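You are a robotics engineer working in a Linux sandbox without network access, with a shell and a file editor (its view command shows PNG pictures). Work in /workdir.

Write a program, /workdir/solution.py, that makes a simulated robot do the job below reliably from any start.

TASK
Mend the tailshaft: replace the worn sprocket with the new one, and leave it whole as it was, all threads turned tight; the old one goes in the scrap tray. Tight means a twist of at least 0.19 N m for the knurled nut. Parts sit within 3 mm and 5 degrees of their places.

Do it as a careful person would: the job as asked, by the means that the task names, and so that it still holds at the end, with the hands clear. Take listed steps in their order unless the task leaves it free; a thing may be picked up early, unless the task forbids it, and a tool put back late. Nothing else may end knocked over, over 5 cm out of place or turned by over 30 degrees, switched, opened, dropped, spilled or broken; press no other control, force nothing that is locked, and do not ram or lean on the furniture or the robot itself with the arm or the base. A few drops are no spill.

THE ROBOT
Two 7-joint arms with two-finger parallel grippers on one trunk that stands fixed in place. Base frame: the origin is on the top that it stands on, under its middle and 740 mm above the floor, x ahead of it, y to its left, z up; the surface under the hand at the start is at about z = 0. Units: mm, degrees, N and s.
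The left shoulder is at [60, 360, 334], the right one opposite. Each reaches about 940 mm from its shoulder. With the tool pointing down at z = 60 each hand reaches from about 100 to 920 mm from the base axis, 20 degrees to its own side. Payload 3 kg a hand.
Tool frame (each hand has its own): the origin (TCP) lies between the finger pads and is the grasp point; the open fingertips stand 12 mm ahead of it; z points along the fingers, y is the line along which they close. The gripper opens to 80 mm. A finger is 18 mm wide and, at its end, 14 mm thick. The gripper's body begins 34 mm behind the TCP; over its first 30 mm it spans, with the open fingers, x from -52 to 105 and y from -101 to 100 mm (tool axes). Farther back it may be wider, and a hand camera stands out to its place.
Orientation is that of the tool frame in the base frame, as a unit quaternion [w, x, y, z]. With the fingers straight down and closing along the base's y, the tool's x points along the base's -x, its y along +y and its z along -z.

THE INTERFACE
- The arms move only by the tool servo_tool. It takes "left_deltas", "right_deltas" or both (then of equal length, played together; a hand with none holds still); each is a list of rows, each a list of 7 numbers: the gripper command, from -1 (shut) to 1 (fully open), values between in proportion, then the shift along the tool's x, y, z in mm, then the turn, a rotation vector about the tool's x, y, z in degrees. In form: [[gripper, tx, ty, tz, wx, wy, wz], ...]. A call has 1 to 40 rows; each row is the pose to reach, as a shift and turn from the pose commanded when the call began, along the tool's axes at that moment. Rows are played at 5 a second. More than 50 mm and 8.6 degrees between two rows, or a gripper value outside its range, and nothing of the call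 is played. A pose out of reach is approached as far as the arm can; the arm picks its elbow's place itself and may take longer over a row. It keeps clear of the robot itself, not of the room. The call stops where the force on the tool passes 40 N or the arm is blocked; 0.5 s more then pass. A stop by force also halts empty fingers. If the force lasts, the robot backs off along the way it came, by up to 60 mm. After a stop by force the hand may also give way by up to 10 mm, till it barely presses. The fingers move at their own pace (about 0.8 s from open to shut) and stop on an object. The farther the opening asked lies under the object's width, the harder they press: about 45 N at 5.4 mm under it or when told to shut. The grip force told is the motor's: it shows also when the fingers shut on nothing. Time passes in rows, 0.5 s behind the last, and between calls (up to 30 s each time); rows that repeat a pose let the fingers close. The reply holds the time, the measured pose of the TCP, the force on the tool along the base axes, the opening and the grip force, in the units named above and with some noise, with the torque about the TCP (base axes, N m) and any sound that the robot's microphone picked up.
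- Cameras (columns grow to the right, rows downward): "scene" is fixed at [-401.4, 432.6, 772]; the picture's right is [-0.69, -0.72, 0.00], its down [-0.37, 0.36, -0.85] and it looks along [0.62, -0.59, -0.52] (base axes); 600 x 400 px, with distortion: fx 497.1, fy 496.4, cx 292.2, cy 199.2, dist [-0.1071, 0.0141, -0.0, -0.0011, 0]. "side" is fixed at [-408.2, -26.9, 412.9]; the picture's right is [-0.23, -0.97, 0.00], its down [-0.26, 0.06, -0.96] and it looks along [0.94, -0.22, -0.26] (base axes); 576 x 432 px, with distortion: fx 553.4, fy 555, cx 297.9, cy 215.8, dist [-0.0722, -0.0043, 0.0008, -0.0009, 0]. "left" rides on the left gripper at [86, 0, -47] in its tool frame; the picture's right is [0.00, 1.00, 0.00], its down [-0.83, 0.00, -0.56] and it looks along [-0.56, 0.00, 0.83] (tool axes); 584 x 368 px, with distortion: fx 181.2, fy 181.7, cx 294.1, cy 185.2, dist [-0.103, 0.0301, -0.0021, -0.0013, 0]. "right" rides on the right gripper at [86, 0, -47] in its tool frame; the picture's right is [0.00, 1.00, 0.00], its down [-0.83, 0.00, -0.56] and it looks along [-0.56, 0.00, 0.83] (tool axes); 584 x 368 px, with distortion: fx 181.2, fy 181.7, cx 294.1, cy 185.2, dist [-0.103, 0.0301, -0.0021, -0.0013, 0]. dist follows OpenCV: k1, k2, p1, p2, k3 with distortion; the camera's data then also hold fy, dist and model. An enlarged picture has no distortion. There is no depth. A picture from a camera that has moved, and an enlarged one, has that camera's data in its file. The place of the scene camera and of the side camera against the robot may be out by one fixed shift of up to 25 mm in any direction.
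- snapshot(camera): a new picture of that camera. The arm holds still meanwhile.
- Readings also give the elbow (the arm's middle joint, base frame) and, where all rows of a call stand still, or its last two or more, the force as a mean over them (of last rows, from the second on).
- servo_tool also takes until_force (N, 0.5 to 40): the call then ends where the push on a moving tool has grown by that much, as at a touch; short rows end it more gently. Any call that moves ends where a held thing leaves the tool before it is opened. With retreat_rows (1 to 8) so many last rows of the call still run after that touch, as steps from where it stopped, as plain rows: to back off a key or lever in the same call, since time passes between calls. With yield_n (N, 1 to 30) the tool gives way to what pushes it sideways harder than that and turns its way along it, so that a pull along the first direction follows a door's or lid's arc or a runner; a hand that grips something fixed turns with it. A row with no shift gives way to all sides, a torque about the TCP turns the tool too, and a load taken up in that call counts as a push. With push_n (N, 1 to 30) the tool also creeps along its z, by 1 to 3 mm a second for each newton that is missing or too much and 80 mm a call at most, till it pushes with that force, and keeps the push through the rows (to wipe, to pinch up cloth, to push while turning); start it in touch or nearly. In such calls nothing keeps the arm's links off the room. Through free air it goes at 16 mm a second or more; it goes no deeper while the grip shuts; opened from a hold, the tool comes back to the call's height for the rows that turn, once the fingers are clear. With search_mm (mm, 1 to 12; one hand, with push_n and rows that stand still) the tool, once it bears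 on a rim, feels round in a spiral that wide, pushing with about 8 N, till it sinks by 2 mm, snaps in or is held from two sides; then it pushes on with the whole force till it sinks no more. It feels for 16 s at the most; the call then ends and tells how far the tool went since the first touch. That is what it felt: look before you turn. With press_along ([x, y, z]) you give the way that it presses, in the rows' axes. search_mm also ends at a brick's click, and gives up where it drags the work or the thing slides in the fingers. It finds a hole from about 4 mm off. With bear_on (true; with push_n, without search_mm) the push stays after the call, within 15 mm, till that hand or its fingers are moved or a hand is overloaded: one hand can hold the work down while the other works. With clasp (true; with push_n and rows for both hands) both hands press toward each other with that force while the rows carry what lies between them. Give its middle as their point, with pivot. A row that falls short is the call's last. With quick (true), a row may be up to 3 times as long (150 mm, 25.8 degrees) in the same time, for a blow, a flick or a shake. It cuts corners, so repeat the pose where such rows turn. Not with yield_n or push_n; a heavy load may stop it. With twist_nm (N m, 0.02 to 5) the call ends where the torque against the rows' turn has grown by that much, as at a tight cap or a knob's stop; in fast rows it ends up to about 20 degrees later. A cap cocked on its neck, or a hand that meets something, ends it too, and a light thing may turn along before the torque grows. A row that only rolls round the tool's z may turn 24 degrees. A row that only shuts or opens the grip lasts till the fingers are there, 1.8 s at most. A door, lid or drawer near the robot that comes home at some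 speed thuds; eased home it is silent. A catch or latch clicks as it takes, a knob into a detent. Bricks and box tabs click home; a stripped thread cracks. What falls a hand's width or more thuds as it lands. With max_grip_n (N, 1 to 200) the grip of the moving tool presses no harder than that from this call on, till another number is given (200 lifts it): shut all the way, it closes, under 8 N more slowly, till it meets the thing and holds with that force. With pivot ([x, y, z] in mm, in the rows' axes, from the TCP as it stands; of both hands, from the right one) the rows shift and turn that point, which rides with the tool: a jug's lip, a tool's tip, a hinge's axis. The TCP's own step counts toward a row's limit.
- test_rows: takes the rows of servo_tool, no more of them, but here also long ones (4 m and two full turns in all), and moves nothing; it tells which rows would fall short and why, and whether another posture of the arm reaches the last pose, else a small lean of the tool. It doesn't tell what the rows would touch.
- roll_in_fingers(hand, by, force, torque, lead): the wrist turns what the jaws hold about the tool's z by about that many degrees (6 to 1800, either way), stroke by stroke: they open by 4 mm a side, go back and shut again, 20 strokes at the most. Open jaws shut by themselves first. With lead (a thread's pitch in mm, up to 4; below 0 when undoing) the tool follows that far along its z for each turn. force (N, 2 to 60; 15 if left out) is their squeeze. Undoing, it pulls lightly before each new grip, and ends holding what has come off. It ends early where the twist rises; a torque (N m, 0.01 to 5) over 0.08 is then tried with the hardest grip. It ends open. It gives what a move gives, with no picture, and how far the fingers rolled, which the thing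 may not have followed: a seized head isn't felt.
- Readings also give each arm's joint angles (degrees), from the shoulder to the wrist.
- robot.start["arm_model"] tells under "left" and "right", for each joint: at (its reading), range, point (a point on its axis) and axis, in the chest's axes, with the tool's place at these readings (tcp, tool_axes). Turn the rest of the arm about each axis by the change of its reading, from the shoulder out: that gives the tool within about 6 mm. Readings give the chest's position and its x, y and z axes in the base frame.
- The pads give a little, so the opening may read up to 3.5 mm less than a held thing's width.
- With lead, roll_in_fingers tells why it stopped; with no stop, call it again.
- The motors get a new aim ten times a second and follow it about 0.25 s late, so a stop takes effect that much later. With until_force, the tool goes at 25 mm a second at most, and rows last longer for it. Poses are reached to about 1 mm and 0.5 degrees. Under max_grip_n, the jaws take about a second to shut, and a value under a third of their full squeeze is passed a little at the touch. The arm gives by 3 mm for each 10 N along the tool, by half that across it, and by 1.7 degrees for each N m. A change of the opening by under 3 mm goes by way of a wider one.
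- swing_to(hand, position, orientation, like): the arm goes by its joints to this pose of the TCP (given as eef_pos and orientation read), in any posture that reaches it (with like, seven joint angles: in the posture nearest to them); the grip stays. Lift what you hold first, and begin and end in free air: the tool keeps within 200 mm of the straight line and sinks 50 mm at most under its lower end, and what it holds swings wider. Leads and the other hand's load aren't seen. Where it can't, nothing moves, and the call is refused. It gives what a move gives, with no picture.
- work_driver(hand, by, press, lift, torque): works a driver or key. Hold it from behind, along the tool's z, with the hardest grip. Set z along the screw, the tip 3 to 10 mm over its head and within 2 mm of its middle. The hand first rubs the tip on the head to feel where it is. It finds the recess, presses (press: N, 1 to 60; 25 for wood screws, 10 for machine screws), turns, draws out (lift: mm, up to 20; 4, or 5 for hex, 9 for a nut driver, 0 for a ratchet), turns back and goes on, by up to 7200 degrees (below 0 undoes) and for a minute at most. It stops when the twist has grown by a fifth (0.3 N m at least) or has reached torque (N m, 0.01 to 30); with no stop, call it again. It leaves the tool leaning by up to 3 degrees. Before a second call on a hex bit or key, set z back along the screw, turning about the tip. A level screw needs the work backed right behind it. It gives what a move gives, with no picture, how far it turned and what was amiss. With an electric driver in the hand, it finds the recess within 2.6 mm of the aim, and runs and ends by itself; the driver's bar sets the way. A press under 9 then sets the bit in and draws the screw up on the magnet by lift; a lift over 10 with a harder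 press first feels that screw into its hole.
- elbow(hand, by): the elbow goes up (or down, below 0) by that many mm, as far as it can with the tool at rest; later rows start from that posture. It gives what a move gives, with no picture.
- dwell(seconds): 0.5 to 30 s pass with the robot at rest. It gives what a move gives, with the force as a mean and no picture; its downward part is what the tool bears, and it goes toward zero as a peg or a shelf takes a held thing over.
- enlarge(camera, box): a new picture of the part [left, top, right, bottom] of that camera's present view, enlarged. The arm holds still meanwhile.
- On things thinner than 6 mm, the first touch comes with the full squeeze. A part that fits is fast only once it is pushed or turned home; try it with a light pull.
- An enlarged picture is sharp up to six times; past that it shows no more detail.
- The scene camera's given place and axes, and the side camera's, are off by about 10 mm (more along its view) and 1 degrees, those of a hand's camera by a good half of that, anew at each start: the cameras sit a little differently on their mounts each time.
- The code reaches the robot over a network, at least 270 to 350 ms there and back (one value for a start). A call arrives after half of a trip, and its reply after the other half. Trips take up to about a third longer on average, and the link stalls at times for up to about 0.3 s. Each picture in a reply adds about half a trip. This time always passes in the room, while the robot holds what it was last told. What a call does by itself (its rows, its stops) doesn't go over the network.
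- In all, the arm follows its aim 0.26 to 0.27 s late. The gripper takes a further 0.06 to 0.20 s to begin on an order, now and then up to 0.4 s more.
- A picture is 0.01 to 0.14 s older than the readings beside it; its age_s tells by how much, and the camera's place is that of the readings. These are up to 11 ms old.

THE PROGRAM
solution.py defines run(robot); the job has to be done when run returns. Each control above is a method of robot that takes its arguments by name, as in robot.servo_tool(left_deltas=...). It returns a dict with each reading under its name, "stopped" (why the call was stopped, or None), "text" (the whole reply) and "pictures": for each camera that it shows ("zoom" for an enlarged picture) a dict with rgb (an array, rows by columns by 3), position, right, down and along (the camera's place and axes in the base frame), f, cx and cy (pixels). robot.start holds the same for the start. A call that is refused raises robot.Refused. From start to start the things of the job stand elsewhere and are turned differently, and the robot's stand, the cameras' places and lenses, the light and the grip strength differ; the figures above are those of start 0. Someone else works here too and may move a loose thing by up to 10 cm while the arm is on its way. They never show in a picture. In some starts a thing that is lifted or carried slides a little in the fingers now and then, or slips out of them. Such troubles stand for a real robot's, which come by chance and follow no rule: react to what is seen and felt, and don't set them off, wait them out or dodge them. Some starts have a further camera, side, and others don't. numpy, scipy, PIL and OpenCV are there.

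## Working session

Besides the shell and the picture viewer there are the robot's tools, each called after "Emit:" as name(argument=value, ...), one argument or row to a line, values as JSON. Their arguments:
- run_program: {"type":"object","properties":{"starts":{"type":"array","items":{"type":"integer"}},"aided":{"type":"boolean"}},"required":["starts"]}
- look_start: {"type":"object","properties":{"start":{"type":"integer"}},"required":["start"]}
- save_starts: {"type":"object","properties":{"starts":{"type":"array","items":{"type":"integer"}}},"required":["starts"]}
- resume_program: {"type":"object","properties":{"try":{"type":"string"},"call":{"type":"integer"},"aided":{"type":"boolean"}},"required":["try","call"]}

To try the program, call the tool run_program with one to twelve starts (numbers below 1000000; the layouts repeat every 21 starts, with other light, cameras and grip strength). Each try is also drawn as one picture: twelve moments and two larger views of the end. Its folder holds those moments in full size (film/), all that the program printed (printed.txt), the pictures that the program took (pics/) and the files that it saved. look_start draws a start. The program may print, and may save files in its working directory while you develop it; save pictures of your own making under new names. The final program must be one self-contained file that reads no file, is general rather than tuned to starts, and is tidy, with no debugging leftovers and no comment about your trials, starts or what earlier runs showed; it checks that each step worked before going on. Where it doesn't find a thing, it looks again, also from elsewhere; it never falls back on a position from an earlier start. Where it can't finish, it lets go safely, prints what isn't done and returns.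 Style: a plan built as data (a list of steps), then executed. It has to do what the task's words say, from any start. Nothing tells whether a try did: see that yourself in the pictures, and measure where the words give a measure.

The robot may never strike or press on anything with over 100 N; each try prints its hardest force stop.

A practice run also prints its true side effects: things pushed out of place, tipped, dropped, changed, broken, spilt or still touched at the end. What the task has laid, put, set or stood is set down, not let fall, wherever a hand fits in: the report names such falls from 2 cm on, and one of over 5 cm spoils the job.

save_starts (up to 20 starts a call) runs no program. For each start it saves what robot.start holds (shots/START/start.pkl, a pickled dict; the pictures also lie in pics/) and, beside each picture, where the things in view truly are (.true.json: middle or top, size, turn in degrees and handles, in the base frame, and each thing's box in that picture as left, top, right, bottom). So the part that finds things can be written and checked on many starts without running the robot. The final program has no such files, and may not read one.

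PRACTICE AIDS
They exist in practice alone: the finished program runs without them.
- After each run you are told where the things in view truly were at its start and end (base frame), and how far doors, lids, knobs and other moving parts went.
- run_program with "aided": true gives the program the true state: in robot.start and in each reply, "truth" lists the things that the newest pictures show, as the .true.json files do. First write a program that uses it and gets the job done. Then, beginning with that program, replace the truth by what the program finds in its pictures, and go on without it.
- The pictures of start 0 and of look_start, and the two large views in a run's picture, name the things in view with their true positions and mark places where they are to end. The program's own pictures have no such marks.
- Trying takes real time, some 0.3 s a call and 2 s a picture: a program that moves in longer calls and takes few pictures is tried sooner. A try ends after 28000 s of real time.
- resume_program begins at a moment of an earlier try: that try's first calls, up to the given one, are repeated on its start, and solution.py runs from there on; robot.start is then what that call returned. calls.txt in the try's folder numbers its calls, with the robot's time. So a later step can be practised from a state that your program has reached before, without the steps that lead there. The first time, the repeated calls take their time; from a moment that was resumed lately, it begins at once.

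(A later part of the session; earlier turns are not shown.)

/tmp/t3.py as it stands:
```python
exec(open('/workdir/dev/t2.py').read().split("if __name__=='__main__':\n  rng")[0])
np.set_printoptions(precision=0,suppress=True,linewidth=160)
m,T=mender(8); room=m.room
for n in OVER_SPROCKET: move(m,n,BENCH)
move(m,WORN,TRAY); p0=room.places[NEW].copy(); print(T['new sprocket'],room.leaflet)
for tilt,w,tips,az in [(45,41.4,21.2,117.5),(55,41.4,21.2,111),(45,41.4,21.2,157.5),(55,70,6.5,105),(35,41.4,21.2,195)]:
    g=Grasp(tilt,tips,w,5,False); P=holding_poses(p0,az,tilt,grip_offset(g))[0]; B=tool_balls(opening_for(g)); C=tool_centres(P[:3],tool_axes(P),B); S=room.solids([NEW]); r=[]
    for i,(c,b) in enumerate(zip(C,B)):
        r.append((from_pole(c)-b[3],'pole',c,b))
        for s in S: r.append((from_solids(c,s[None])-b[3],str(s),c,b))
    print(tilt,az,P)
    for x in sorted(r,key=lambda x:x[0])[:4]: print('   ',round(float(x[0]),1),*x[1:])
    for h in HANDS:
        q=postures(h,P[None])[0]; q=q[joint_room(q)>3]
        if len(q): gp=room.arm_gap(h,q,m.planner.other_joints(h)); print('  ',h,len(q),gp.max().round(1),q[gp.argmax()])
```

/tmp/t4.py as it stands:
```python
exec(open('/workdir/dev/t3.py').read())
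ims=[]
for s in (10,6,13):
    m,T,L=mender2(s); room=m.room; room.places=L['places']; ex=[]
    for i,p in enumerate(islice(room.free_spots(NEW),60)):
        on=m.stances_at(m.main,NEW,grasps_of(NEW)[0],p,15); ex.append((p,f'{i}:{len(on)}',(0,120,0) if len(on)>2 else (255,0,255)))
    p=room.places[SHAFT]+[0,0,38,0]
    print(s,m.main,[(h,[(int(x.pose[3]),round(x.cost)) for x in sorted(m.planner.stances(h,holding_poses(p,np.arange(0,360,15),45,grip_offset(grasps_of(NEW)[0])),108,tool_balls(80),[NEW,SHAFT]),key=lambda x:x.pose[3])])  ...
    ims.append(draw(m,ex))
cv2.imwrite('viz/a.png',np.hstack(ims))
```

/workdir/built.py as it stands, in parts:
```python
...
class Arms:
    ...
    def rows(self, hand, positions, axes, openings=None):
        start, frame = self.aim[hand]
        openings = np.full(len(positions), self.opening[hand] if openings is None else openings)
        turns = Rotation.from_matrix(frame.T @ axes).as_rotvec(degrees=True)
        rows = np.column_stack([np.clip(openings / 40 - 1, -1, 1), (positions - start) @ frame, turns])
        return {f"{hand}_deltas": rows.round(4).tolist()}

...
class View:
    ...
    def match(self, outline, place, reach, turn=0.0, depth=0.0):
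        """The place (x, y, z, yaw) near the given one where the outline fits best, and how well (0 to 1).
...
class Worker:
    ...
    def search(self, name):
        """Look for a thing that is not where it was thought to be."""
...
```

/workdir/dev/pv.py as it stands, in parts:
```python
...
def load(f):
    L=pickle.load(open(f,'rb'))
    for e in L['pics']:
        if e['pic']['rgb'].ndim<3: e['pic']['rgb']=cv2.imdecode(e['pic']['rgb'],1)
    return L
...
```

Emit:
run_program(
  starts=[112,113,114,115,116,117,118,119,120,121,122,123],
  aided=false,
)

```text
start 112: the program ran to its end; ended at 688 s after 277 calls; force stops 0; side effects: none; picture: runs/040_start112/film.png
truly, at the start (base frame, mm): guide disc middle [215.0, 100.0, 32.0], turned -90.0 degrees; new sprocket middle [107.0, 202.0, 14.0], turned -5.0 degrees; guide disc middle [215.0, 100.0, 72.0], turned -90.0 degrees; spacer sleeve middle [215.0, 100.0, 86.0], turned -90.0 degrees; shaft bearing middle [215.0, 100.0, 100.0], turned -90.0 degrees; thrust collar middle [215.0, 100.0, 110.0], turned -90.0 degrees; knurled nut middle [215.0, 100.0, 122.0], turned -90.0 degrees; worn sprocket middle [215.0, 100.0, 52.0], turned -90.0 degrees; scrap tray top [207.0, -126.0, 4.0], turned -57.0 degrees; leaflet middle [605.0, 53.0, 133.0], turned -79.0 degrees
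truly, at the end (base frame, mm): guide disc middle [215.0, 100.0, 32.0], turned -90.0 degrees; new sprocket middle [215.0, 100.0, 52.0], turned 0.0 degrees; guide disc middle [215.0, 100.0, 72.0], turned -90.0 degrees; spacer sleeve middle [215.0, 100.0, 86.0], turned -90.0 degrees; shaft bearing middle [215.0, 100.0, 100.0], turned -105.0 degrees; thrust collar middle [215.0, 100.0, 110.0], turned -46.0 degrees; knurled nut middle [215.0, 100.0, 122.0], turned 21.0 degrees; worn sprocket middle [203.0, -126.0, 18.0], turned -120.0 degrees; scrap tray top [207.0, -126.0, 4.0], turned -57.0 degrees
The tailshaft is mended.

start 113: the program ran to its end; ended at 763 s after 337 calls; force stops 0; side effects: none; picture: runs/040_start113/film.png
truly, at the start (base frame, mm): guide disc middle [215.0, 0.0, 32.0], turned -90.0 degrees; new sprocket middle [100.0, -24.0, 14.0], turned 89.0 degrees; guide disc middle [215.0, 0.0, 72.0], turned -90.0 degrees; spacer sleeve middle [215.0, 0.0, 86.0], turned -90.0 degrees; shaft bearing middle [215.0, 0.0, 100.0], turned -90.0 degrees; thrust collar middle [215.0, 0.0, 110.0], turned -90.0 degrees; knurled nut middle [215.0, 0.0, 122.0], turned -90.0 degrees; worn sprocket middle [215.0, 0.0, 52.0], turned -90.0 degrees; scrap tray top [269.0, -249.0, 4.0], turned -105.0 degrees; leaflet middle [546.0, -100.0, 133.0], turned -97.0 degrees; scrap tray middle [269.0, -249.0, 15.0], turned -105.0 degrees
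truly, at the end (base frame, mm): guide disc middle [215.0, 0.0, 32.0], turned -90.0 degrees; new sprocket middle [215.0, 0.0, 52.0], turned 90.0 degrees; guide disc middle [215.0, 0.0, 72.0], turned -91.0 degrees; spacer sleeve middle [215.0, 0.0, 86.0], turned -26.0 degrees; shaft bearing middle [215.0, 0.0, 100.0], turned -107.0 degrees; thrust collar middle [215.0, 0.0, 110.0], turned -90.0 degrees; knurled nut middle [215.0, 0.0, 122.0], turned -148.0 degrees; worn sprocket middle [262.0, -257.0, 18.0], turned -102.0 degrees; scrap tray top [269.0, -249.0, 4.0], turned -105.0 degrees
The tailshaft is mended.

start 114: the program ran to its end; ended at 780 s after 322 calls; force stops 0; side effects: none; picture: runs/040_start114/film.png
truly, at the start (base frame, mm): guide disc middle [131.0, 11.0, 32.0], turned 45.0 degrees; new sprocket middle [36.0, -161.0, 14.0], turned -75.0 degrees; guide disc middle [131.0, 11.0, 72.0], turned 45.0 degrees; spacer sleeve middle [131.0, 11.0, 86.0], turned 45.0 degrees; shaft bearing middle [131.0, 11.0, 100.0], turned 45.0 degrees; thrust collar middle [131.0, 11.0, 110.0], turned 45.0 degrees; knurled nut middle [131.0, 11.0, 122.0], turned 45.0 degrees; worn sprocket middle [131.0, 11.0, 52.0], turned 45.0 degrees; scrap tray top [303.0, 79.0, 4.0], turned 81.0 degrees
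truly, at the end (base frame, mm): guide disc middle [131.0, 10.0, 32.0], turned 45.0 degrees; new sprocket middle [131.0, 10.0, 52.0], turned -135.0 degrees; guide disc middle [131.0, 11.0, 72.0], turned 44.0 degrees; spacer sleeve middle [131.0, 11.0, 86.0], turned 25.0 degrees; shaft bearing middle [131.0, 11.0, 100.0], turned 45.0 degrees; thrust collar middle [131.0, 11.0, 110.0], turned -2.0 degrees; knurled nut middle [131.0, 11.0, 122.0], turned 116.0 degrees; worn sprocket middle [304.0, 79.0, 18.0], turned 63.0 degrees; scrap tray top [303.0, 79.0, 4.0], turned 81.0 degrees
The tailshaft is mended.

start 115: the program ran to its end; ended at 499 s after 242 calls; force stops 0; side effects: none; picture: runs/040_start115/film.png
truly, at the start (base frame, mm): guide disc middle [223.0, -202.0, 32.0], turned -45.0 degrees; new sprocket middle [152.0, 86.0, 14.0], turned 69.0 degrees; guide disc middle [223.0, -202.0, 72.0], turned -45.0 degrees; spacer sleeve middle [223.0, -202.0, 86.0], turned -45.0 degrees; shaft bearing middle [223.0, -202.0, 100.0], turned -45.0 degrees; thrust collar middle [223.0, -202.0, 110.0], turned -45.0 degrees; knurled nut middle [223.0, -202.0, 122.0], turned -45.0 degrees; worn sprocket middle [223.0, -202.0, 52.0], turned -45.0 degrees; scrap tray top [448.0, -339.0, 4.0], turned -63.0 degrees; leaflet middle [468.0, -39.0, 133.0], turned -45.0 degrees; scrap tray middle [448.0, -339.0, 15.0], turned -63.0 degrees
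truly, at the end (base frame, mm): guide disc middle [223.0, -202.0, 32.0], turned -45.0 degrees; new sprocket middle [152.0, 86.0, 14.0], turned 69.0 degrees; guide disc middle [321.0, -521.0, 6.0], turned -105.0 degrees; spacer sleeve middle [360.0, -441.0, 8.0], turned -159.0 degrees; shaft bearing middle [241.0, -20.0, 6.0], turned -45.0 degrees; thrust collar middle [401.0, -200.0, 4.0], turned -10.0 degrees; knurled nut middle [320.0, -360.0, 8.0], turned 22.0 degrees; worn sprocket middle [547.0, 281.0, 21.0], turned -46.0 degrees; scrap tray top [448.0, -339.0, 4.0], turned -63.0 degrees
Trying again, as the worn sprocket has left the fingers.
Stopped, as no picture shows the worn sprocket. Not done: lay the worn sprocket in the scrap tray; put the new sprocket on; put the guide disc on; put the spacer sleeve on; put the shaft bearing on; put the thrust collar on; put the knurled nut on; tighten the knurled nut; see that the worn sprocket still lies in the scrap tray.

start 116: the program ran to its end; ended at 818 s after 354 calls; force stops 0; side effects: none; picture: runs/040_start116/film.png
truly, at the start (base frame, mm): guide disc middle [223.0, 202.0, 32.0], turned -135.0 degrees; new sprocket middle [310.0, 338.0, 14.0], turned 168.0 degrees; guide disc middle [223.0, 202.0, 72.0], turned -135.0 degrees; spacer sleeve middle [223.0, 202.0, 86.0], turned -135.0 degrees; shaft bearing middle [223.0, 202.0, 100.0], turned -135.0 degrees; thrust collar middle [223.0, 202.0, 110.0], turned -135.0 degrees; knurled nut middle [223.0, 202.0, 122.0], turned -135.0 degrees; worn sprocket middle [223.0, 202.0, 52.0], turned -135.0 degrees; scrap tray top [66.0, 162.0, 4.0], turned -138.0 degrees
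truly, at the end (base frame, mm): guide disc middle [223.0, 202.0, 32.0], turned -135.0 degrees; new sprocket middle [223.0, 202.0, 52.0], turned -135.0 degrees; guide disc middle [223.0, 202.0, 72.0], turned -135.0 degrees; spacer sleeve middle [223.0, 202.0, 86.0], turned -44.0 degrees; shaft bearing middle [223.0, 202.0, 100.0], turned -90.0 degrees; thrust collar middle [223.0, 201.0, 110.0], turned -133.0 degrees; knurled nut middle [223.0, 202.0, 122.0], turned -109.0 degrees; worn sprocket middle [69.0, 155.0, 18.0], turned -144.0 degrees; scrap tray top [66.0, 162.0, 4.0], turned -138.0 degrees
Trying again, as the thrust collar has left the fingers.
Trying again, as the knurled nut has left the fingers.
The tailshaft is mended.

start 117: the program ran to its end; ended at 683 s after 278 calls; force stops 1, the hardest at 40 N; side effects: none; picture: runs/040_start117/film.png
truly, at the start (base frame, mm): guide disc middle [165.0, -50.0, 32.0], turned -90.0 degrees; new sprocket middle [194.0, 171.0, 14.0], turned -16.0 degrees; guide disc middle [165.0, -50.0, 72.0], turned -90.0 degrees; spacer sleeve middle [165.0, -50.0, 86.0], turned -90.0 degrees; shaft bearing middle [165.0, -50.0, 100.0], turned -90.0 degrees; thrust collar middle [165.0, -50.0, 110.0], turned -90.0 degrees; knurled nut middle [165.0, -50.0, 122.0], turned -90.0 degrees; worn sprocket middle [165.0, -50.0, 52.0], turned -90.0 degrees; scrap tray top [272.0, -204.0, 4.0], turned -101.0 degrees; leaflet middle [549.0, -33.0, 133.0], turned -96.0 degrees
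truly, at the end (base frame, mm): guide disc middle [165.0, -50.0, 32.0], turned -91.0 degrees; new sprocket middle [165.0, -50.0, 52.0], turned 0.0 degrees; guide disc middle [165.0, -50.0, 72.0], turned -91.0 degrees; spacer sleeve middle [165.0, -50.0, 86.0], turned -63.0 degrees; shaft bearing middle [165.0, -50.0, 100.0], turned -152.0 degrees; thrust collar middle [165.0, -50.0, 110.0], turned -21.0 degrees; knurled nut middle [165.0, -50.0, 122.0], turned -39.0 degrees; worn sprocket middle [274.0, -206.0, 18.0], turned 166.0 degrees; scrap tray top [272.0, -204.0, 4.0], turned -101.0 degrees
The tailshaft is mended.

start 118: the program ran to its end; ended at 830 s after 345 calls; force stops 0; side effects: none; picture: runs/040_start118/film.png
truly, at the start (base frame, mm): guide disc middle [131.0, 11.0, 32.0], turned 45.0 degrees; new sprocket middle [-81.0, -208.0, 14.0], turned 137.0 degrees; guide disc middle [131.0, 11.0, 72.0], turned 45.0 degrees; spacer sleeve middle [131.0, 11.0, 86.0], turned 45.0 degrees; shaft bearing middle [131.0, 11.0, 100.0], turned 45.0 degrees; thrust collar middle [131.0, 11.0, 110.0], turned 45.0 degrees; knurled nut middle [131.0, 11.0, 122.0], turned 45.0 degrees; worn sprocket middle [131.0, 11.0, 52.0], turned 45.0 degrees; scrap tray top [289.0, 59.0, 4.0], turned 31.0 degrees
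truly, at the end (base frame, mm): guide disc middle [131.0, 11.0, 32.0], turned 45.0 degrees; new sprocket middle [131.0, 11.0, 52.0], turned 43.0 degrees; guide disc middle [131.0, 10.0, 72.0], turned 44.0 degrees; spacer sleeve middle [131.0, 10.0, 86.0], turned 45.0 degrees; shaft bearing middle [131.0, 10.0, 100.0], turned 46.0 degrees; thrust collar middle [131.0, 11.0, 110.0], turned 47.0 degrees; knurled nut middle [131.0, 11.0, 122.0], turned 116.0 degrees; worn sprocket middle [286.0, 54.0, 18.0], turned -13.0 degrees; scrap tray top [289.0, 59.0, 4.0], turned 31.0 degrees
The tailshaft is mended.

start 119: the program ran to its end; ended at 772 s after 322 calls; force stops 0; side effects: none; picture: runs/040_start119/film.png
truly, at the start (base frame, mm): guide disc middle [223.0, 202.0, 32.0], turned -135.0 degrees; new sprocket middle [196.0, 430.0, 14.0], turned -36.0 degrees; guide disc middle [223.0, 202.0, 72.0], turned -135.0 degrees; spacer sleeve middle [223.0, 202.0, 86.0], turned -135.0 degrees; shaft bearing middle [223.0, 202.0, 100.0], turned -135.0 degrees; thrust collar middle [223.0, 202.0, 110.0], turned -135.0 degrees; knurled nut middle [223.0, 202.0, 122.0], turned -135.0 degrees; worn sprocket middle [223.0, 202.0, 52.0], turned -135.0 degrees; scrap tray top [64.0, 164.0, 4.0], turned -141.0 degrees
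truly, at the end (base frame, mm): guide disc middle [222.0, 202.0, 32.0], turned -135.0 degrees; new sprocket middle [223.0, 202.0, 52.0], turned -47.0 degrees; guide disc middle [223.0, 201.0, 72.0], turned -135.0 degrees; spacer sleeve middle [223.0, 201.0, 86.0], turned -132.0 degrees; shaft bearing middle [223.0, 201.0, 100.0], turned -80.0 degrees; thrust collar middle [223.0, 201.0, 110.0], turned -143.0 degrees; knurled nut middle [223.0, 202.0, 122.0], turned 87.0 degrees; worn sprocket middle [51.0, 177.0, 18.0], turned -43.0 degrees; scrap tray top [64.0, 164.0, 4.0], turned -141.0 degrees
Trying again, as the worn sprocket has left the fingers.
Trying again, as the worn sprocket has left the fingers.
The tailshaft is mended.

start 120: the program ran to its end; ended at 923 s after 367 calls; force stops 0; side effects: none; picture: runs/040_start120/film.png
truly, at the start (base frame, mm): guide disc middle [223.0, -202.0, 32.0], turned -45.0 degrees; new sprocket middle [278.0, -129.0, 14.0], turned 129.0 degrees; guide disc middle [223.0, -202.0, 72.0], turned -45.0 degrees; spacer sleeve middle [223.0, -202.0, 86.0], turned -45.0 degrees; shaft bearing middle [223.0, -202.0, 100.0], turned -45.0 degrees; thrust collar middle [223.0, -202.0, 110.0], turned -45.0 degrees; knurled nut middle [223.0, -202.0, 122.0], turned -45.0 degrees; worn sprocket middle [223.0, -202.0, 52.0], turned -45.0 degrees; scrap tray top [393.0, -329.0, 4.0], turned -74.0 degrees; leaflet middle [476.0, -26.0, 133.0], turned -27.0 degrees; scrap tray middle [393.0, -329.0, 15.0], turned -74.0 degrees
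truly, at the end (base frame, mm): guide disc middle [223.0, -202.0, 32.0], turned -46.0 degrees; new sprocket middle [223.0, -202.0, 52.0], turned 45.0 degrees; guide disc middle [223.0, -202.0, 72.0], turned -46.0 degrees; spacer sleeve middle [223.0, -202.0, 86.0], turned -89.0 degrees; shaft bearing middle [223.0, -202.0, 100.0], turned 31.0 degrees; thrust collar middle [223.0, -202.0, 110.0], turned -56.0 degrees; knurled nut middle [223.0, -202.0, 122.0], turned -17.0 degrees; worn sprocket middle [385.0, -311.0, 18.0], turned 132.0 degrees; scrap tray top [393.0, -329.0, 4.0], turned -74.0 degrees
Trying again, as the thrust collar has left the fingers.
The tailshaft is mended.

start 121: the program ran to its end; ended at 784 s after 322 calls; force stops 0; side effects: none; picture: runs/040_start121/film.png
truly, at the start (base frame, mm): guide disc middle [223.0, -202.0, 32.0], turned -45.0 degrees; new sprocket middle [79.0, -142.0, 14.0], turned -112.0 degrees; guide disc middle [223.0, -202.0, 72.0], turned -45.0 degrees; spacer sleeve middle [223.0, -202.0, 86.0], turned -45.0 degrees; shaft bearing middle [223.0, -202.0, 100.0], turned -45.0 degrees; thrust collar middle [223.0, -202.0, 110.0], turned -45.0 degrees; knurled nut middle [223.0, -202.0, 122.0], turned -45.0 degrees; worn sprocket middle [223.0, -202.0, 52.0], turned -45.0 degrees; scrap tray top [401.0, -312.0, 4.0], turned -81.0 degrees; leaflet middle [487.0, 28.0, 133.0], turned -34.0 degrees; scrap tray middle [401.0, -312.0, 15.0], turned -81.0 degrees
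truly, at the end (base frame, mm): guide disc middle [223.0, -202.0, 32.0], turned -46.0 degrees; new sprocket middle [223.0, -202.0, 52.0], turned 44.0 degrees; guide disc middle [223.0, -202.0, 72.0], turned -46.0 degrees; spacer sleeve middle [223.0, -201.0, 86.0], turned -116.0 degrees; shaft bearing middle [223.0, -201.0, 100.0], turned 12.0 degrees; thrust collar middle [223.0, -202.0, 110.0], turned 43.0 degrees; knurled nut middle [223.0, -202.0, 122.0], turned 82.0 degrees; worn sprocket middle [400.0, -310.0, 18.0], turned 165.0 degrees; scrap tray top [401.0, -312.0, 4.0], turned -81.0 degrees
The tailshaft is mended.

start 122: the program ran to its end; ended at 716 s after 291 calls; force stops 0; side effects: none; picture: runs/040_start122/film.png
truly, at the start (base frame, mm): guide disc middle [223.0, 202.0, 32.0], turned -135.0 degrees; new sprocket middle [317.0, 302.0, 14.0], turned 138.0 degrees; guide disc middle [223.0, 202.0, 72.0], turned -135.0 degrees; spacer sleeve middle [223.0, 202.0, 86.0], turned -135.0 degrees; shaft bearing middle [223.0, 202.0, 100.0], turned -135.0 degrees; thrust collar middle [223.0, 202.0, 110.0], turned -135.0 degrees; knurled nut middle [223.0, 202.0, 122.0], turned -135.0 degrees; worn sprocket middle [223.0, 202.0, 52.0], turned -135.0 degrees; scrap tray top [38.0, 179.0, 4.0], turned -116.0 degrees
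truly, at the end (base frame, mm): guide disc middle [223.0, 202.0, 32.0], turned -135.0 degrees; new sprocket middle [223.0, 201.0, 52.0], turned 135.0 degrees; guide disc middle [223.0, 202.0, 72.0], turned -133.0 degrees; spacer sleeve middle [223.0, 202.0, 86.0], turned -163.0 degrees; shaft bearing middle [223.0, 201.0, 100.0], turned -135.0 degrees; thrust collar middle [222.0, 202.0, 110.0], turned -142.0 degrees; knurled nut middle [223.0, 202.0, 122.0], turned 63.0 degrees; worn sprocket middle [51.0, 195.0, 18.0], turned 137.0 degrees; scrap tray top [38.0, 179.0, 4.0], turned -116.0 degrees
The tailshaft is mended.

start 123: the program ran to its end; ended at 702 s after 288 calls; force stops 0; side effects: none; picture: runs/040_start123/film.png
truly, at the start (base frame, mm): guide disc middle [215.0, 100.0, 32.0], turned -90.0 degrees; new sprocket middle [116.0, 26.0, 14.0], turned -98.0 degrees; guide disc middle [215.0, 100.0, 72.0], turned -90.0 degrees; spacer sleeve middle [215.0, 100.0, 86.0], turned -90.0 degrees; shaft bearing middle [215.0, 100.0, 100.0], turned -90.0 degrees; thrust collar middle [215.0, 100.0, 110.0], turned -90.0 degrees; knurled nut middle [215.0, 100.0, 122.0], turned -90.0 degrees; worn sprocket middle [215.0, 100.0, 52.0], turned -90.0 degrees; scrap tray top [186.0, -164.0, 4.0], turned -78.0 degrees; leaflet middle [585.0, -21.0, 133.0], turned -99.0 degrees
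truly, at the end (base frame, mm): guide disc middle [215.0, 100.0, 32.0], turned -90.0 degrees; new sprocket middle [215.0, 100.0, 52.0], turned -90.0 degrees; guide disc middle [215.0, 100.0, 72.0], turned -90.0 degrees; spacer sleeve middle [216.0, 100.0, 86.0], turned -166.0 degrees; shaft bearing middle [215.0, 101.0, 100.0], turned -150.0 degrees; thrust collar middle [215.0, 100.0, 110.0], turned -120.0 degrees; knurled nut middle [215.0, 100.0, 122.0], turned 18.0 degrees; worn sprocket middle [182.0, -162.0, 18.0], turned 106.0 degrees; scrap tray top [186.0, -164.0, 4.0], turned -78.0 degrees
The tailshaft is mended.
```

View /workdir/runs/040_start115/film.png

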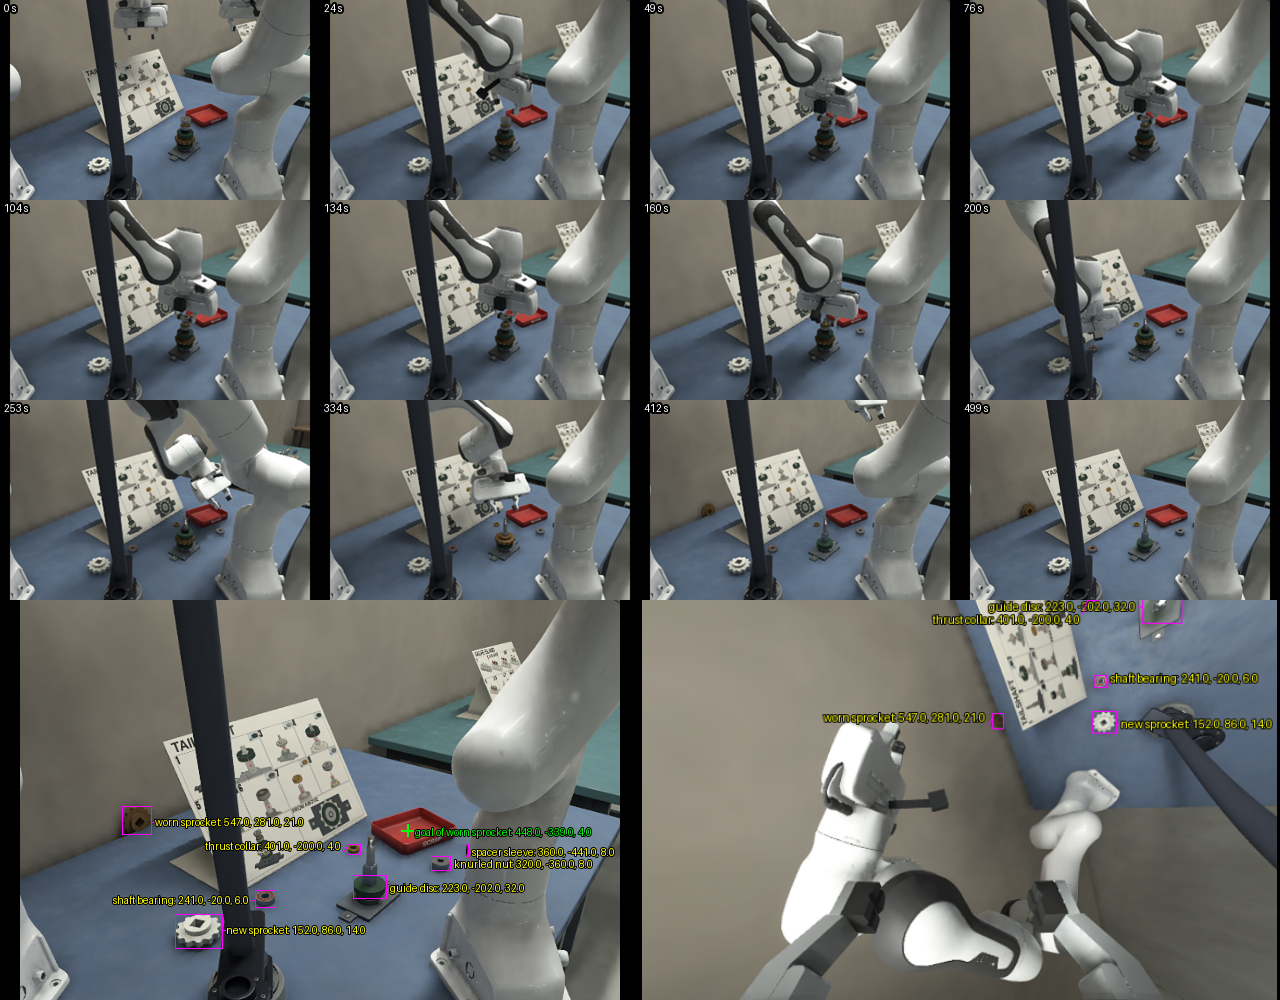

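```bash
cd /workdir; ls runs/040_start115 runs/040_start115/pics | head -150 | tr '\n' ' '; echo; sed -n 100,175p runs/040_start115/calls.txt | cut -c1-170
```

```text
runs/040_start115: calls.txt film film.png pics printed.txt solution.py  runs/040_start115/pics: 000_left.json 000_left.png 000_right.json 000_right.png 000_scene.json 000_scene.png 000_side.json 000_side.png 002_left.json 002_left.png 004_right.json 004_right.png 006_zoom.json 006_zoom.png 007_zoom.json 007_zoom.png 012_zoom.json 012_zoom.png 016_zoom.json 016_zoom.png 020_zoom.json 020_zoom.png 024_zoom.json 024_zoom.png 029_zoom.json 029_zoom.png 031_zoom.json 031_zoom.png 122_zoom.json 122_zoom.png 126_zoom.json 126_zoom.png 130_zoom.json 130_zoom.png 134_zoom.json 134_zoom.png 138_zoom.json 138_zoom.png 184_left.json 184_left.png 185_zoom.json 185_zoom.png 188_left.json 188_left.png 189_zoom.json 189_zoom.png 190_zoom.json 190_zoom.png 192_left.json 192_left.png 193_zoom.json 193_zoom.png 195_left.json 195_left.png 196_zoom.json 196_zoom.png 197_zoom.json 197_zoom.png 200_left.json 200_left.png 201_zoom.json 201_zoom.png 202_zoom.json 202_zoom.png 206_right.json 206_right.png 207_zoom.json 207_zoom.png 211_left.json 211_left.png 212_zoom.json 212_zoom.png 213_zoom.json 213_zoom.png 215_zoom.json 215_zoom.png 218_right.json 218_right.png 219_zoom.json 219_zoom.png 222_left.json 222_left.png 223_zoom.json 223_zoom.png 224_zoom.json 224_zoom.png 228_right.json 228_right.png 229_zoom.json 229_zoom.png 232_left.json 232_left.png 233_zoom.json 233_zoom.png 234_zoom.json 234_zoom.png 238_right.json 238_right.png 244_left.json 244_left.png 245_zoom.json 245_zoom.png 246_zoom.json 246_zoom.png 250_right.json 250_right.png 253_left.json 253_left.png 254_zoom.json 254_zoom.png 255_zoom.json 255_zoom.png 260_left.json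 260_left.png 261_zoom.json 261_zoom.png 262_zoom.json 262_zoom.png 263_zoom.json 263_zoom.png 264_zoom.json 264_zoom.png 269_right.json 269_right.png 271_right.json 271_right.png 272_zoom.json 272_zoom.png 273_zoom.json 273_zoom.png 274_zoom.json 274_zoom.png 278_right.json 278_right.png 279_zoom.json 279_zoom.png 281_right.json 281_right.png 282_zoom.json 282_zoom.png 
100 230.6 s dwell
101 230.9 s enlarge
102 235.5 s swing_to
103 236.8 s dwell
104 237.1 s enlarge
105 239.5 s swing_to
106 242.3 s swing_to
107 243.6 s dwell
108 243.9 s enlarge
109 253.3 s swing_to
110 255.2 s swing_to
111 255.6 s test_rows
112 257.0 s servo_tool
113 260.7 s servo_tool
114 262.5 s servo_tool
115 266.1 s servo_tool
116 276.1 s servo_tool
117 278.6 s swing_to
118 281.1 s swing_to
119 281.4 s test_rows
120 284.5 s servo_tool
121 285.7 s servo_tool
122 288.1 s servo_tool
123 295.6 s swing_to
124 295.9 s test_rows
125 297.3 s servo_tool
126 301.6 s servo_tool
127 303.4 s servo_tool
128 307.4 s servo_tool
129 315.8 s servo_tool
130 316.9 s swing_to
131 317.2 s test_rows
132 320.6 s servo_tool
133 322.0 s servo_tool
134 324.7 s servo_tool
135 326.8 s swing_to
136 329.7 s swing_to
137 331.2 s swing_to
138 333.6 s swing_to
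139 333.9 s test_rows
140 335.4 s servo_tool
141 340.7 s servo_tool
142 342.3 s servo_tool
143 347.4 s servo_tool
144 352.7 s swing_to
145 354.8 s swing_to
146 356.2 s servo_tool
147 356.5 s snapshot
148 357.2 s enlarge
149 359.9 s swing_to
150 361.5 s swing_to
151 361.8 s snapshot
152 362.6 s enlarge
153 363.4 s enlarge
154 365.4 s swing_to
155 365.7 s snapshot
156 366.4 s enlarge
157 369.8 s swing_to
158 370.1 s snapshot
159 370.8 s enlarge
160 371.5 s enlarge
161 373.7 s swing_to
162 374.0 s snapshot
163 374.8 s enlarge
164 375.5 s enlarge
165 378.0 s swing_to
166 379.8 s swing_to
167 382.2 s swing_to
168 382.5 s snapshot
169 383.2 s enlarge
170 385.4 s swing_to
171 387.6 s swing_to
172 389.9 s swing_to
173 390.2 s snapshot
174 390.9 s enlarge
175 391.6 s enlarge
```

```bash
cd /workdir; cat > dev/carries.py <<'EOF'
import re,sys,glob,collections
tot=collections.Counter(); rows=[]
for f in sorted(sum((glob.glob(f'/workdir/runs/{r}_start*/log.txt') for r in sys.argv[1:]),[])):
    L=open(f).read().split('\n'); step=''; name=''
    for i,l in enumerate(L):
        if '=====' in l: step=l.split('===== ')[1]
        m=re.match(r'\s*([\d.]+) pick (\w+ \w+) (\w+) tilt (-?\d+)',l)
        if m: name=m.group(2); tilt=m.group(4)
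        if re.match(r'\s*[\d.]+ (set_down|slide_on|start_nut) ',l) and 'approach' in L[i+1]:
            kind=l.split()[1]+(l.split("'")[1] if "'" in l else ''); sv=0; sw=[]; drop=False; t0=float(l.split()[0])
            for k in L[i+2:i+30]:
                if 'DROP' in k: drop=True
                if 'test_rows' in k or 'TROUBLE' in k or 'approach' in k: break
                if 'servo_tool' in k: sv+=1
                if '#' in k and 'swing_to' in k: sw.append([float(x) for x in re.search(r'\[([^\]]*)\]',k).group(1).split()])
            if drop: continue
            cls='level' if sv and len(sw)<=1 else 'level+swings' if sv else 'swings'
            tot[cls]+=1
            if cls!='level': rows.append((f.split('/')[-2],t0,name,tilt,kind,cls,len(sw),max([round(s[2]) for s in sw] or [0]),'SLIP' if 'left the fingers' in k else ''))
            elif 'left the fingers' in k: tot['level slip']+=1
print(tot)
for r in rows: print(*r)
EOF
python3 dev/carries.py 034 038 039 | head -90; cat dev/natslips.py | head -30
```

```text
Counter({'level': 321, 'swings': 27, 'level+swings': 23, 'level slip': 4})
034_start100 660.7 knurled nut 0 start_nut level+swings 2 261 
034_start101 438.9 guide disc 45 slide_on level+swings 2 202 
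034_start102 331.3 worn sprocket 0 set_downscrap tray swings 2 206 SLIP
034_start102 359.6 worn sprocket 0 set_downscrap tray swings 3 117 
034_start102 405.0 new sprocket 45 set_downbench swings 3 237 
034_start102 433.0 new sprocket 45 slide_on level+swings 2 214 
034_start102 475.7 guide disc 45 slide_on level+swings 2 293 
034_start103 346.1 new sprocket 45 slide_on swings 2 236 
034_start104 581.9 knurled nut 0 start_nut level+swings 2 200 
034_start105 573.5 shaft bearing 0 slide_on level+swings 2 200 
034_start106 240.1 thrust collar 0 set_downbench swings 3 200 
034_start106 579.5 knurled nut 0 start_nut swings 3 216 
034_start107 240.2 shaft bearing 0 set_downbench level+swings 2 94 
034_start107 278.2 spacer sleeve 45 set_downbench swings 4 729 
034_start107 483.2 new sprocket -15 set_downbench swings 6 1013 
034_start107 525.8 new sprocket 45 slide_on swings 5 971 
034_start107 618.3 spacer sleeve 45 slide_on swings 4 796 
034_start107 662.0 shaft bearing 0 slide_on level+swings 2 281 
034_start107 723.0 knurled nut 0 start_nut level+swings 2 279 
034_start108 359.3 worn sprocket 35 set_downscrap tray swings 3 344 
034_start108 466.8 spacer sleeve 45 slide_on level+swings 2 211 
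034_start108 506.8 shaft bearing 0 slide_on level+swings 2 201 
034_start109 266.5 spacer sleeve 45 set_downbench swings 3 495 
034_start109 377.6 worn sprocket 35 set_downscrap tray swings 3 453 
034_start109 472.2 guide disc 45 slide_on swings 3 417 
034_start109 514.7 spacer sleeve 45 slide_on level+swings 2 203 
034_start109 550.1 shaft bearing 0 slide_on swings 5 319 
034_start110 314.0 worn sprocket 0 set_downscrap tray swings 2 239 
034_start111 417.0 new sprocket 20 set_downbench swings 2 230 
034_start111 533.7 spacer sleeve 45 slide_on level+swings 2 203 
034_start111 571.6 shaft bearing 0 slide_on level+swings 2 214 
038_start1 589.3 thrust collar 0 slide_on swings 3 271 
038_start1 692.0 knurled nut 0 start_nut swings 3 377 
038_start2 197.0 shaft bearing 0 set_downbench level+swings 2 94 
038_start2 374.0 new sprocket 0 set_downbench swings 8 1141 
038_start2 425.2 new sprocket 45 slide_on swings 6 1076 
038_start2 684.0 shaft bearing 0 slide_on level+swings 2 194 
038_start2 1769.4 knurled nut 0 start_nut swings 3 311 
038_start5 365.5 new sprocket 45 slide_on swings 2 272 
038_start9 462.3 new sprocket 0 set_downbench swings 11 758 
039_start0 520.5 spacer sleeve 45 slide_on level+swings 2 202 
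039_start0 759.5 knurled nut 0 start_nut level+swings 2 199 
039_start12 558.8 shaft bearing 45 set_downbench level+swings 2 76 
039_start12 591.0 shaft bearing 0 slide_on level+swings 3 250 
039_start12 752.7 knurled nut 0 start_nut level+swings 3 199 
039_start13 508.8 new sprocket 45 slide_on swings 4 855 
039_start13 667.0 shaft bearing 45 slide_on level+swings 2 248 
039_start13 771.7 thrust collar 45 slide_on level+swings 2 319 
039_start13 837.1 knurled nut 0 start_nut swings 4 342 
039_start16 391.6 worn sprocket 0 set_downscrap tray swings 4 676 
import glob,re,sys
n=0;runs=0
for f in sorted(glob.glob('runs/0[12][0-9]_*/log.txt')+glob.glob('runs/03[04]_*/log.txt')):
    if f[5:8]<'018': continue
    runs+=1
    L=open(f).read().split('\n'); last=-99
    for i,l in enumerate(L):
        m=re.match(r'\s*([\d.]+) TROUBLE in (\w+) : the (.+) has left the fingers',l)
        if not m or float(m[1])==last: continue
        last=float(m[1]); n+=1; name=m[3]
        calls=[x for x in L[max(0,i-12):i] if re.match(r'\s*[\d.]+\s+#\d+ (servo|swing)',x)][-2:]
        pos=[re.search(r'(servo_tool|swing_to).*?\[(\S+) (\S+) (\S+) \S+ \S+\] w (\S+)',c) for c in calls]
        tr=[re.search(r'true (\[.*?\]) yaw \S+ tilt (\S+)',x) for x in L[i:i+60] if name in x]; tr=[t for t in tr if t]
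        step=[x for x in L[:i] if '=====' in x][-1].split('===== ')[1]
        print(f[5:-8],m[1],step[:4],name[-8:],m[2],[(p[1][:5],*[round(float(v)) for v in p.groups()[1:]]) for p in pos if p],tr[0][1].replace('.0','')+' t'+tr[0][2] if tr else None)
print(n,runs)
```

```bash
cd /workdir; for s in 115 116 119 120; do echo $s; grep -c . runs/040_start$s/calls.txt; done; python3 - <<'EOF'
import json
for n in ('184_left',):
    print(json.load(open(f'/workdir/runs/040_start115/pics/{n}.json')))
EOF
```

```text
115
241
116
354
119
317
120
366
{'position': [255.7, 227.8, 264.4], 'right': [-0.6731, 0.7272, 0.1351], 'down': [0.7208, 0.6039, 0.34], 'along': [0.1657, 0.3262, -0.9306], 'f': 181.2, 'cx': 294.1, 'cy': 185.2, 'fy': 181.7, 'dist': [-0.103, 0.0301, -0.0021, -0.0013, 0], 'model': 'radial', 'age_s': 0.026}
```

```bash
cd /workdir; cat dev/off.sh; for f in t8 t9 t10 t12 t13; do echo "--- $f: $(head -1 dev/$f.py | cut -c1-200) ($(wc -l < dev/$f.py) lines)"; done
```

```text
for f in runs/$1_start*/log.txt; do grep -A1 OFFCENTRE $f | grep -v '^--' | paste - - | sed -E 's/.*OFFCENTRE ([a-z ]+) Grasp\(tilt=([-0-9]+).*beyond=(np.float64\()?([-0-9.]{3,4}).*\] w ([-0-9.]+) F.*/\1 tilt \2 beyond \4 w \5/'; done | sort | awk '{k=$1" "$2" "$4" "$6; a[k]=a[k]" "$8} END{for(k in a) print k, a[k]}' | sort
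--- t8: # offline: whole plan, how many carries go level (32 lines)
--- t9: # offline: map of places from which a part cannot be taken (25 lines)
--- t10: # offline: where parts get parked, and how far that is from the robot's body (15 lines)
--- t12: # offline: best_fit on all logged close-ups of loose parts (16 lines)
--- t13: # offline: replay logged upright matches with the present score; compare with the logged result (14 lines)
```

```bash
cd /workdir; cat dev/t8.py; cat dev/t4.py | head -40; ls data data/* | head -120 | tr '\n' ' '
```

```text
# offline: whole plan, how many carries go level
src=open('/workdir/dev/t4.py').read().split("if __name__")[0].replace("exec(open('/workdir/dev/t3.py').read())","""exec(open('/workdir/dev/t3.py').read().replace("(f'data/r20_{s}.pkl',","(f'data/r22_{s}.pkl',f'data/r20_{s}.pkl',"))""")
exec(src)
def bring(m,name,goal):
    out=''; detour=45
    for k in range(5):
        hold,st,direct=m.best_grasp(name,goal,detour); h=hold.hand
        m.arms.reply[other(h)+'_joint angles']=m.planner.rest[other(h)]; m.arms.reply[h+'_joint angles']=st.joints
        top=raised(st.pose,st.rise); m.arms.aim[h]=top[:3],tool_axes(top); m.arms.reply[h+'_gripper_width']=hold.grasp.width
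        del m.room.places[name]; m.hold=hold=hold._replace(grasp=hold.grasp.landing or hold.grasp)
        st2,place=m.delivery(hold,goal if direct else BENCH)
        if name==NUT and goal==SHAFT and direct: st2=m.nut_stance(THREAD_START)[0]
        t=time.time(); w=m.planner.level_way(st2,m.balls(h)); TT.append(time.time()-t)
        if len(w):
            qe=follow(h,st.joints[None],w[None,:,:3],tool_axes(w)[None])[0,-1]; d=np.linalg.norm(arm_centres(h,qe)-arm_centres(h,st2.joints),axis=1)[FREE_LINKS].max()
            m.arms.reply[h+'_joint angles']=qe; r=next(m.planner.routes(h,st2.joints,m.balls(h)),[])
            out+=f"{len(w)}"+(f"^{w[:,2].max():.0f}" if w[:,2].max()>max(top[2],w[-1,2])+5 else '')+(f"d{d:.0f}" if d>100 else '')+(f'R{len(r)}' if len(r)!=1 else ''); N[0]+=1
        else: out+='X'; N[1]+=1; os.environ.get('V') and print(name,top,st.joints,raised(st2.pose,st2.rise),st2.joints)
        m.arms.reply[h+'_joint angles']=st2.joints; m.room.places[name]=place; m.hold=None
        if direct: return out
        out+='>'; detour*=2
    return out+'FAIL'
TT=[];N=[0,0]
for s in map(int,sys.argv[1:]):
    m,T,L=mender2(s); out=[]
    try:
        for n in OVER_SPROCKET: out.append(bring(m,n,BENCH))
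        out.append('| '+bring(m,WORN,TRAY))
        for n in (NEW,*reversed(OVER_SPROCKET)): out.append(bring(m,n,SHAFT))
    except Trouble as e: out.append(repr(e))
    print(s,m.main[0],*out,flush=True)
print(N,max(TT),np.mean(TT))
# offline: the planning of the whole job, routes included
exec(open('/workdir/dev/t3.py').read())
def goto(m,st):
    h=st.hand; n=0
    for hh,q in ((other(h),m.planner.rest[other(h)]),(h,st.joints)):
        if np.abs(m.arms.joints(hh)-q).max()>1:
            r=next(m.planner.routes(hh,q,m.balls(hh)),None); n=max(n,len(r)) if r else 99
            m.arms.reply[hh+'_joint angles']=q
    return n
def bring(m,name,goal):
    out=''; detour=45
    for k in range(5):
        hold,st,direct=m.best_grasp(name,goal,detour); n=goto(m,st); del m.room.places[name]; m.hold=hold=hold._replace(grasp=hold.grasp.landing or hold.grasp)
        st2,place=m.delivery(hold,goal if direct else BENCH); n2=goto(m,st2); m.room.places[name]=place; m.hold=None; m.room.lies[name]=UPRIGHT
        out+=f"{hold.hand[0]}{'T' if hold.grasp.width>60 else hold.grasp.tilt}:{st.cost:.0f}/{st2.cost:.0f}"+(f'({n},{n2})' if max(n,n2)>2 else '')+('' if direct else '>')
        if direct: return out
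        detour*=2
    return out+'FAIL'
if __name__=='__main__':
  ims=[]
  for s in map(int,sys.argv[1:]):
    t=time.time(); m,T,L=mender2(s); out=[]
    try:
        for n in OVER_SPROCKET: out.append(bring(m,n,BENCH))
        out.append('| '+bring(m,WORN,TRAY)); ims.append(draw(m,k=.38))
        for n in (NEW,*reversed(OVER_SPROCKET)): out.append(bring(m,n,SHAFT))
    except Exception as e: out.append(repr(e))
    print(s,m.main[0],*out,f'{time.time()-t:.0f}s',flush=True)
  if os.environ.get('DRAW'): ims+=[0*ims[0]]*(-len(ims)%4); cv2.imwrite('viz/a.png',np.vstack([np.hstack(ims[i:i+4]) for i in range(0,len(ims),4)]))
data/full_17.pkl data/mast5.pkl data/probe_0.pkl data/probe_11.pkl data/probe_12.pkl data/probe_7.pkl data/r18_0.pkl data/r18_14.pkl data/r18_18.pkl data/r18_2.pkl data/r18_8.pkl data/r18_9.pkl data/r20_1.pkl data/r20_10.pkl data/r20_11.pkl data/r20_12.pkl data/r20_13.pkl data/r20_15.pkl data/r20_3.pkl data/r20_4.pkl data/r20_6.pkl data/r20_7.pkl data/r20_8.pkl data/r20_9.pkl data/r21_1.pkl data/r21_12.pkl data/r21_5.pkl data/r22_10.pkl data/r22_11.pkl data/r22_13.pkl data/r22_14.pkl data/r22_15.pkl data/r22_16.pkl data/r22_17.pkl data/r22_19.pkl data/r22_2.pkl data/r22_20.pkl data/r22_6.pkl data/r22_9.pkl data/r26_15.pkl data/r26_25.pkl data/r26_26.pkl data/r26_30.pkl data/r26_39.pkl data/r27_31.pkl data/r27_36.pkl data/r29_44.pkl data/survey_0.pkl data/survey_1.pkl data/survey_13.pkl data/survey_15.pkl data/survey_18.pkl data/survey_2.pkl data/survey_3.pkl data/survey_7.pkl data/survey_8.pkl data/survey_9.pkl data/sv_11.pkl data/sv_5.pkl data/sv_9.pkl  data: full_17.pkl k mast5.pkl probe_0.pkl probe_11.pkl probe_12.pkl probe_7.pkl r18_0.pkl r18_14.pkl r18_18.pkl r18_2.pkl r18_8.pkl r18_9.pkl r20_1.pkl r20_10.pkl r20_11.pkl r20_12.pkl r20_13.pkl r20_15.pkl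 r20_3.pkl r20_4.pkl r20_6.pkl r20_7.pkl r20_8.pkl r20_9.pkl r21_1.pkl r21_12.pkl r21_5.pkl r22_10.pkl r22_11.pkl r22_13.pkl r22_14.pkl r22_15.pkl r22_16.pkl r22_17.pkl r22_19.pkl r22_2.pkl r22_20.pkl r22_6.pkl r22_9.pkl r26_15.pkl r26_25.pkl r26_26.pkl r26_30.pkl r26_39.pkl r27_31.pkl r27_36.pkl r29_44.pkl survey_0.pkl survey_1.pkl survey_13.pkl survey_15.pkl survey_18.pkl survey_2.pkl survey_3.pkl survey_7.pkl survey_8.pkl survey_9.pkl 
```

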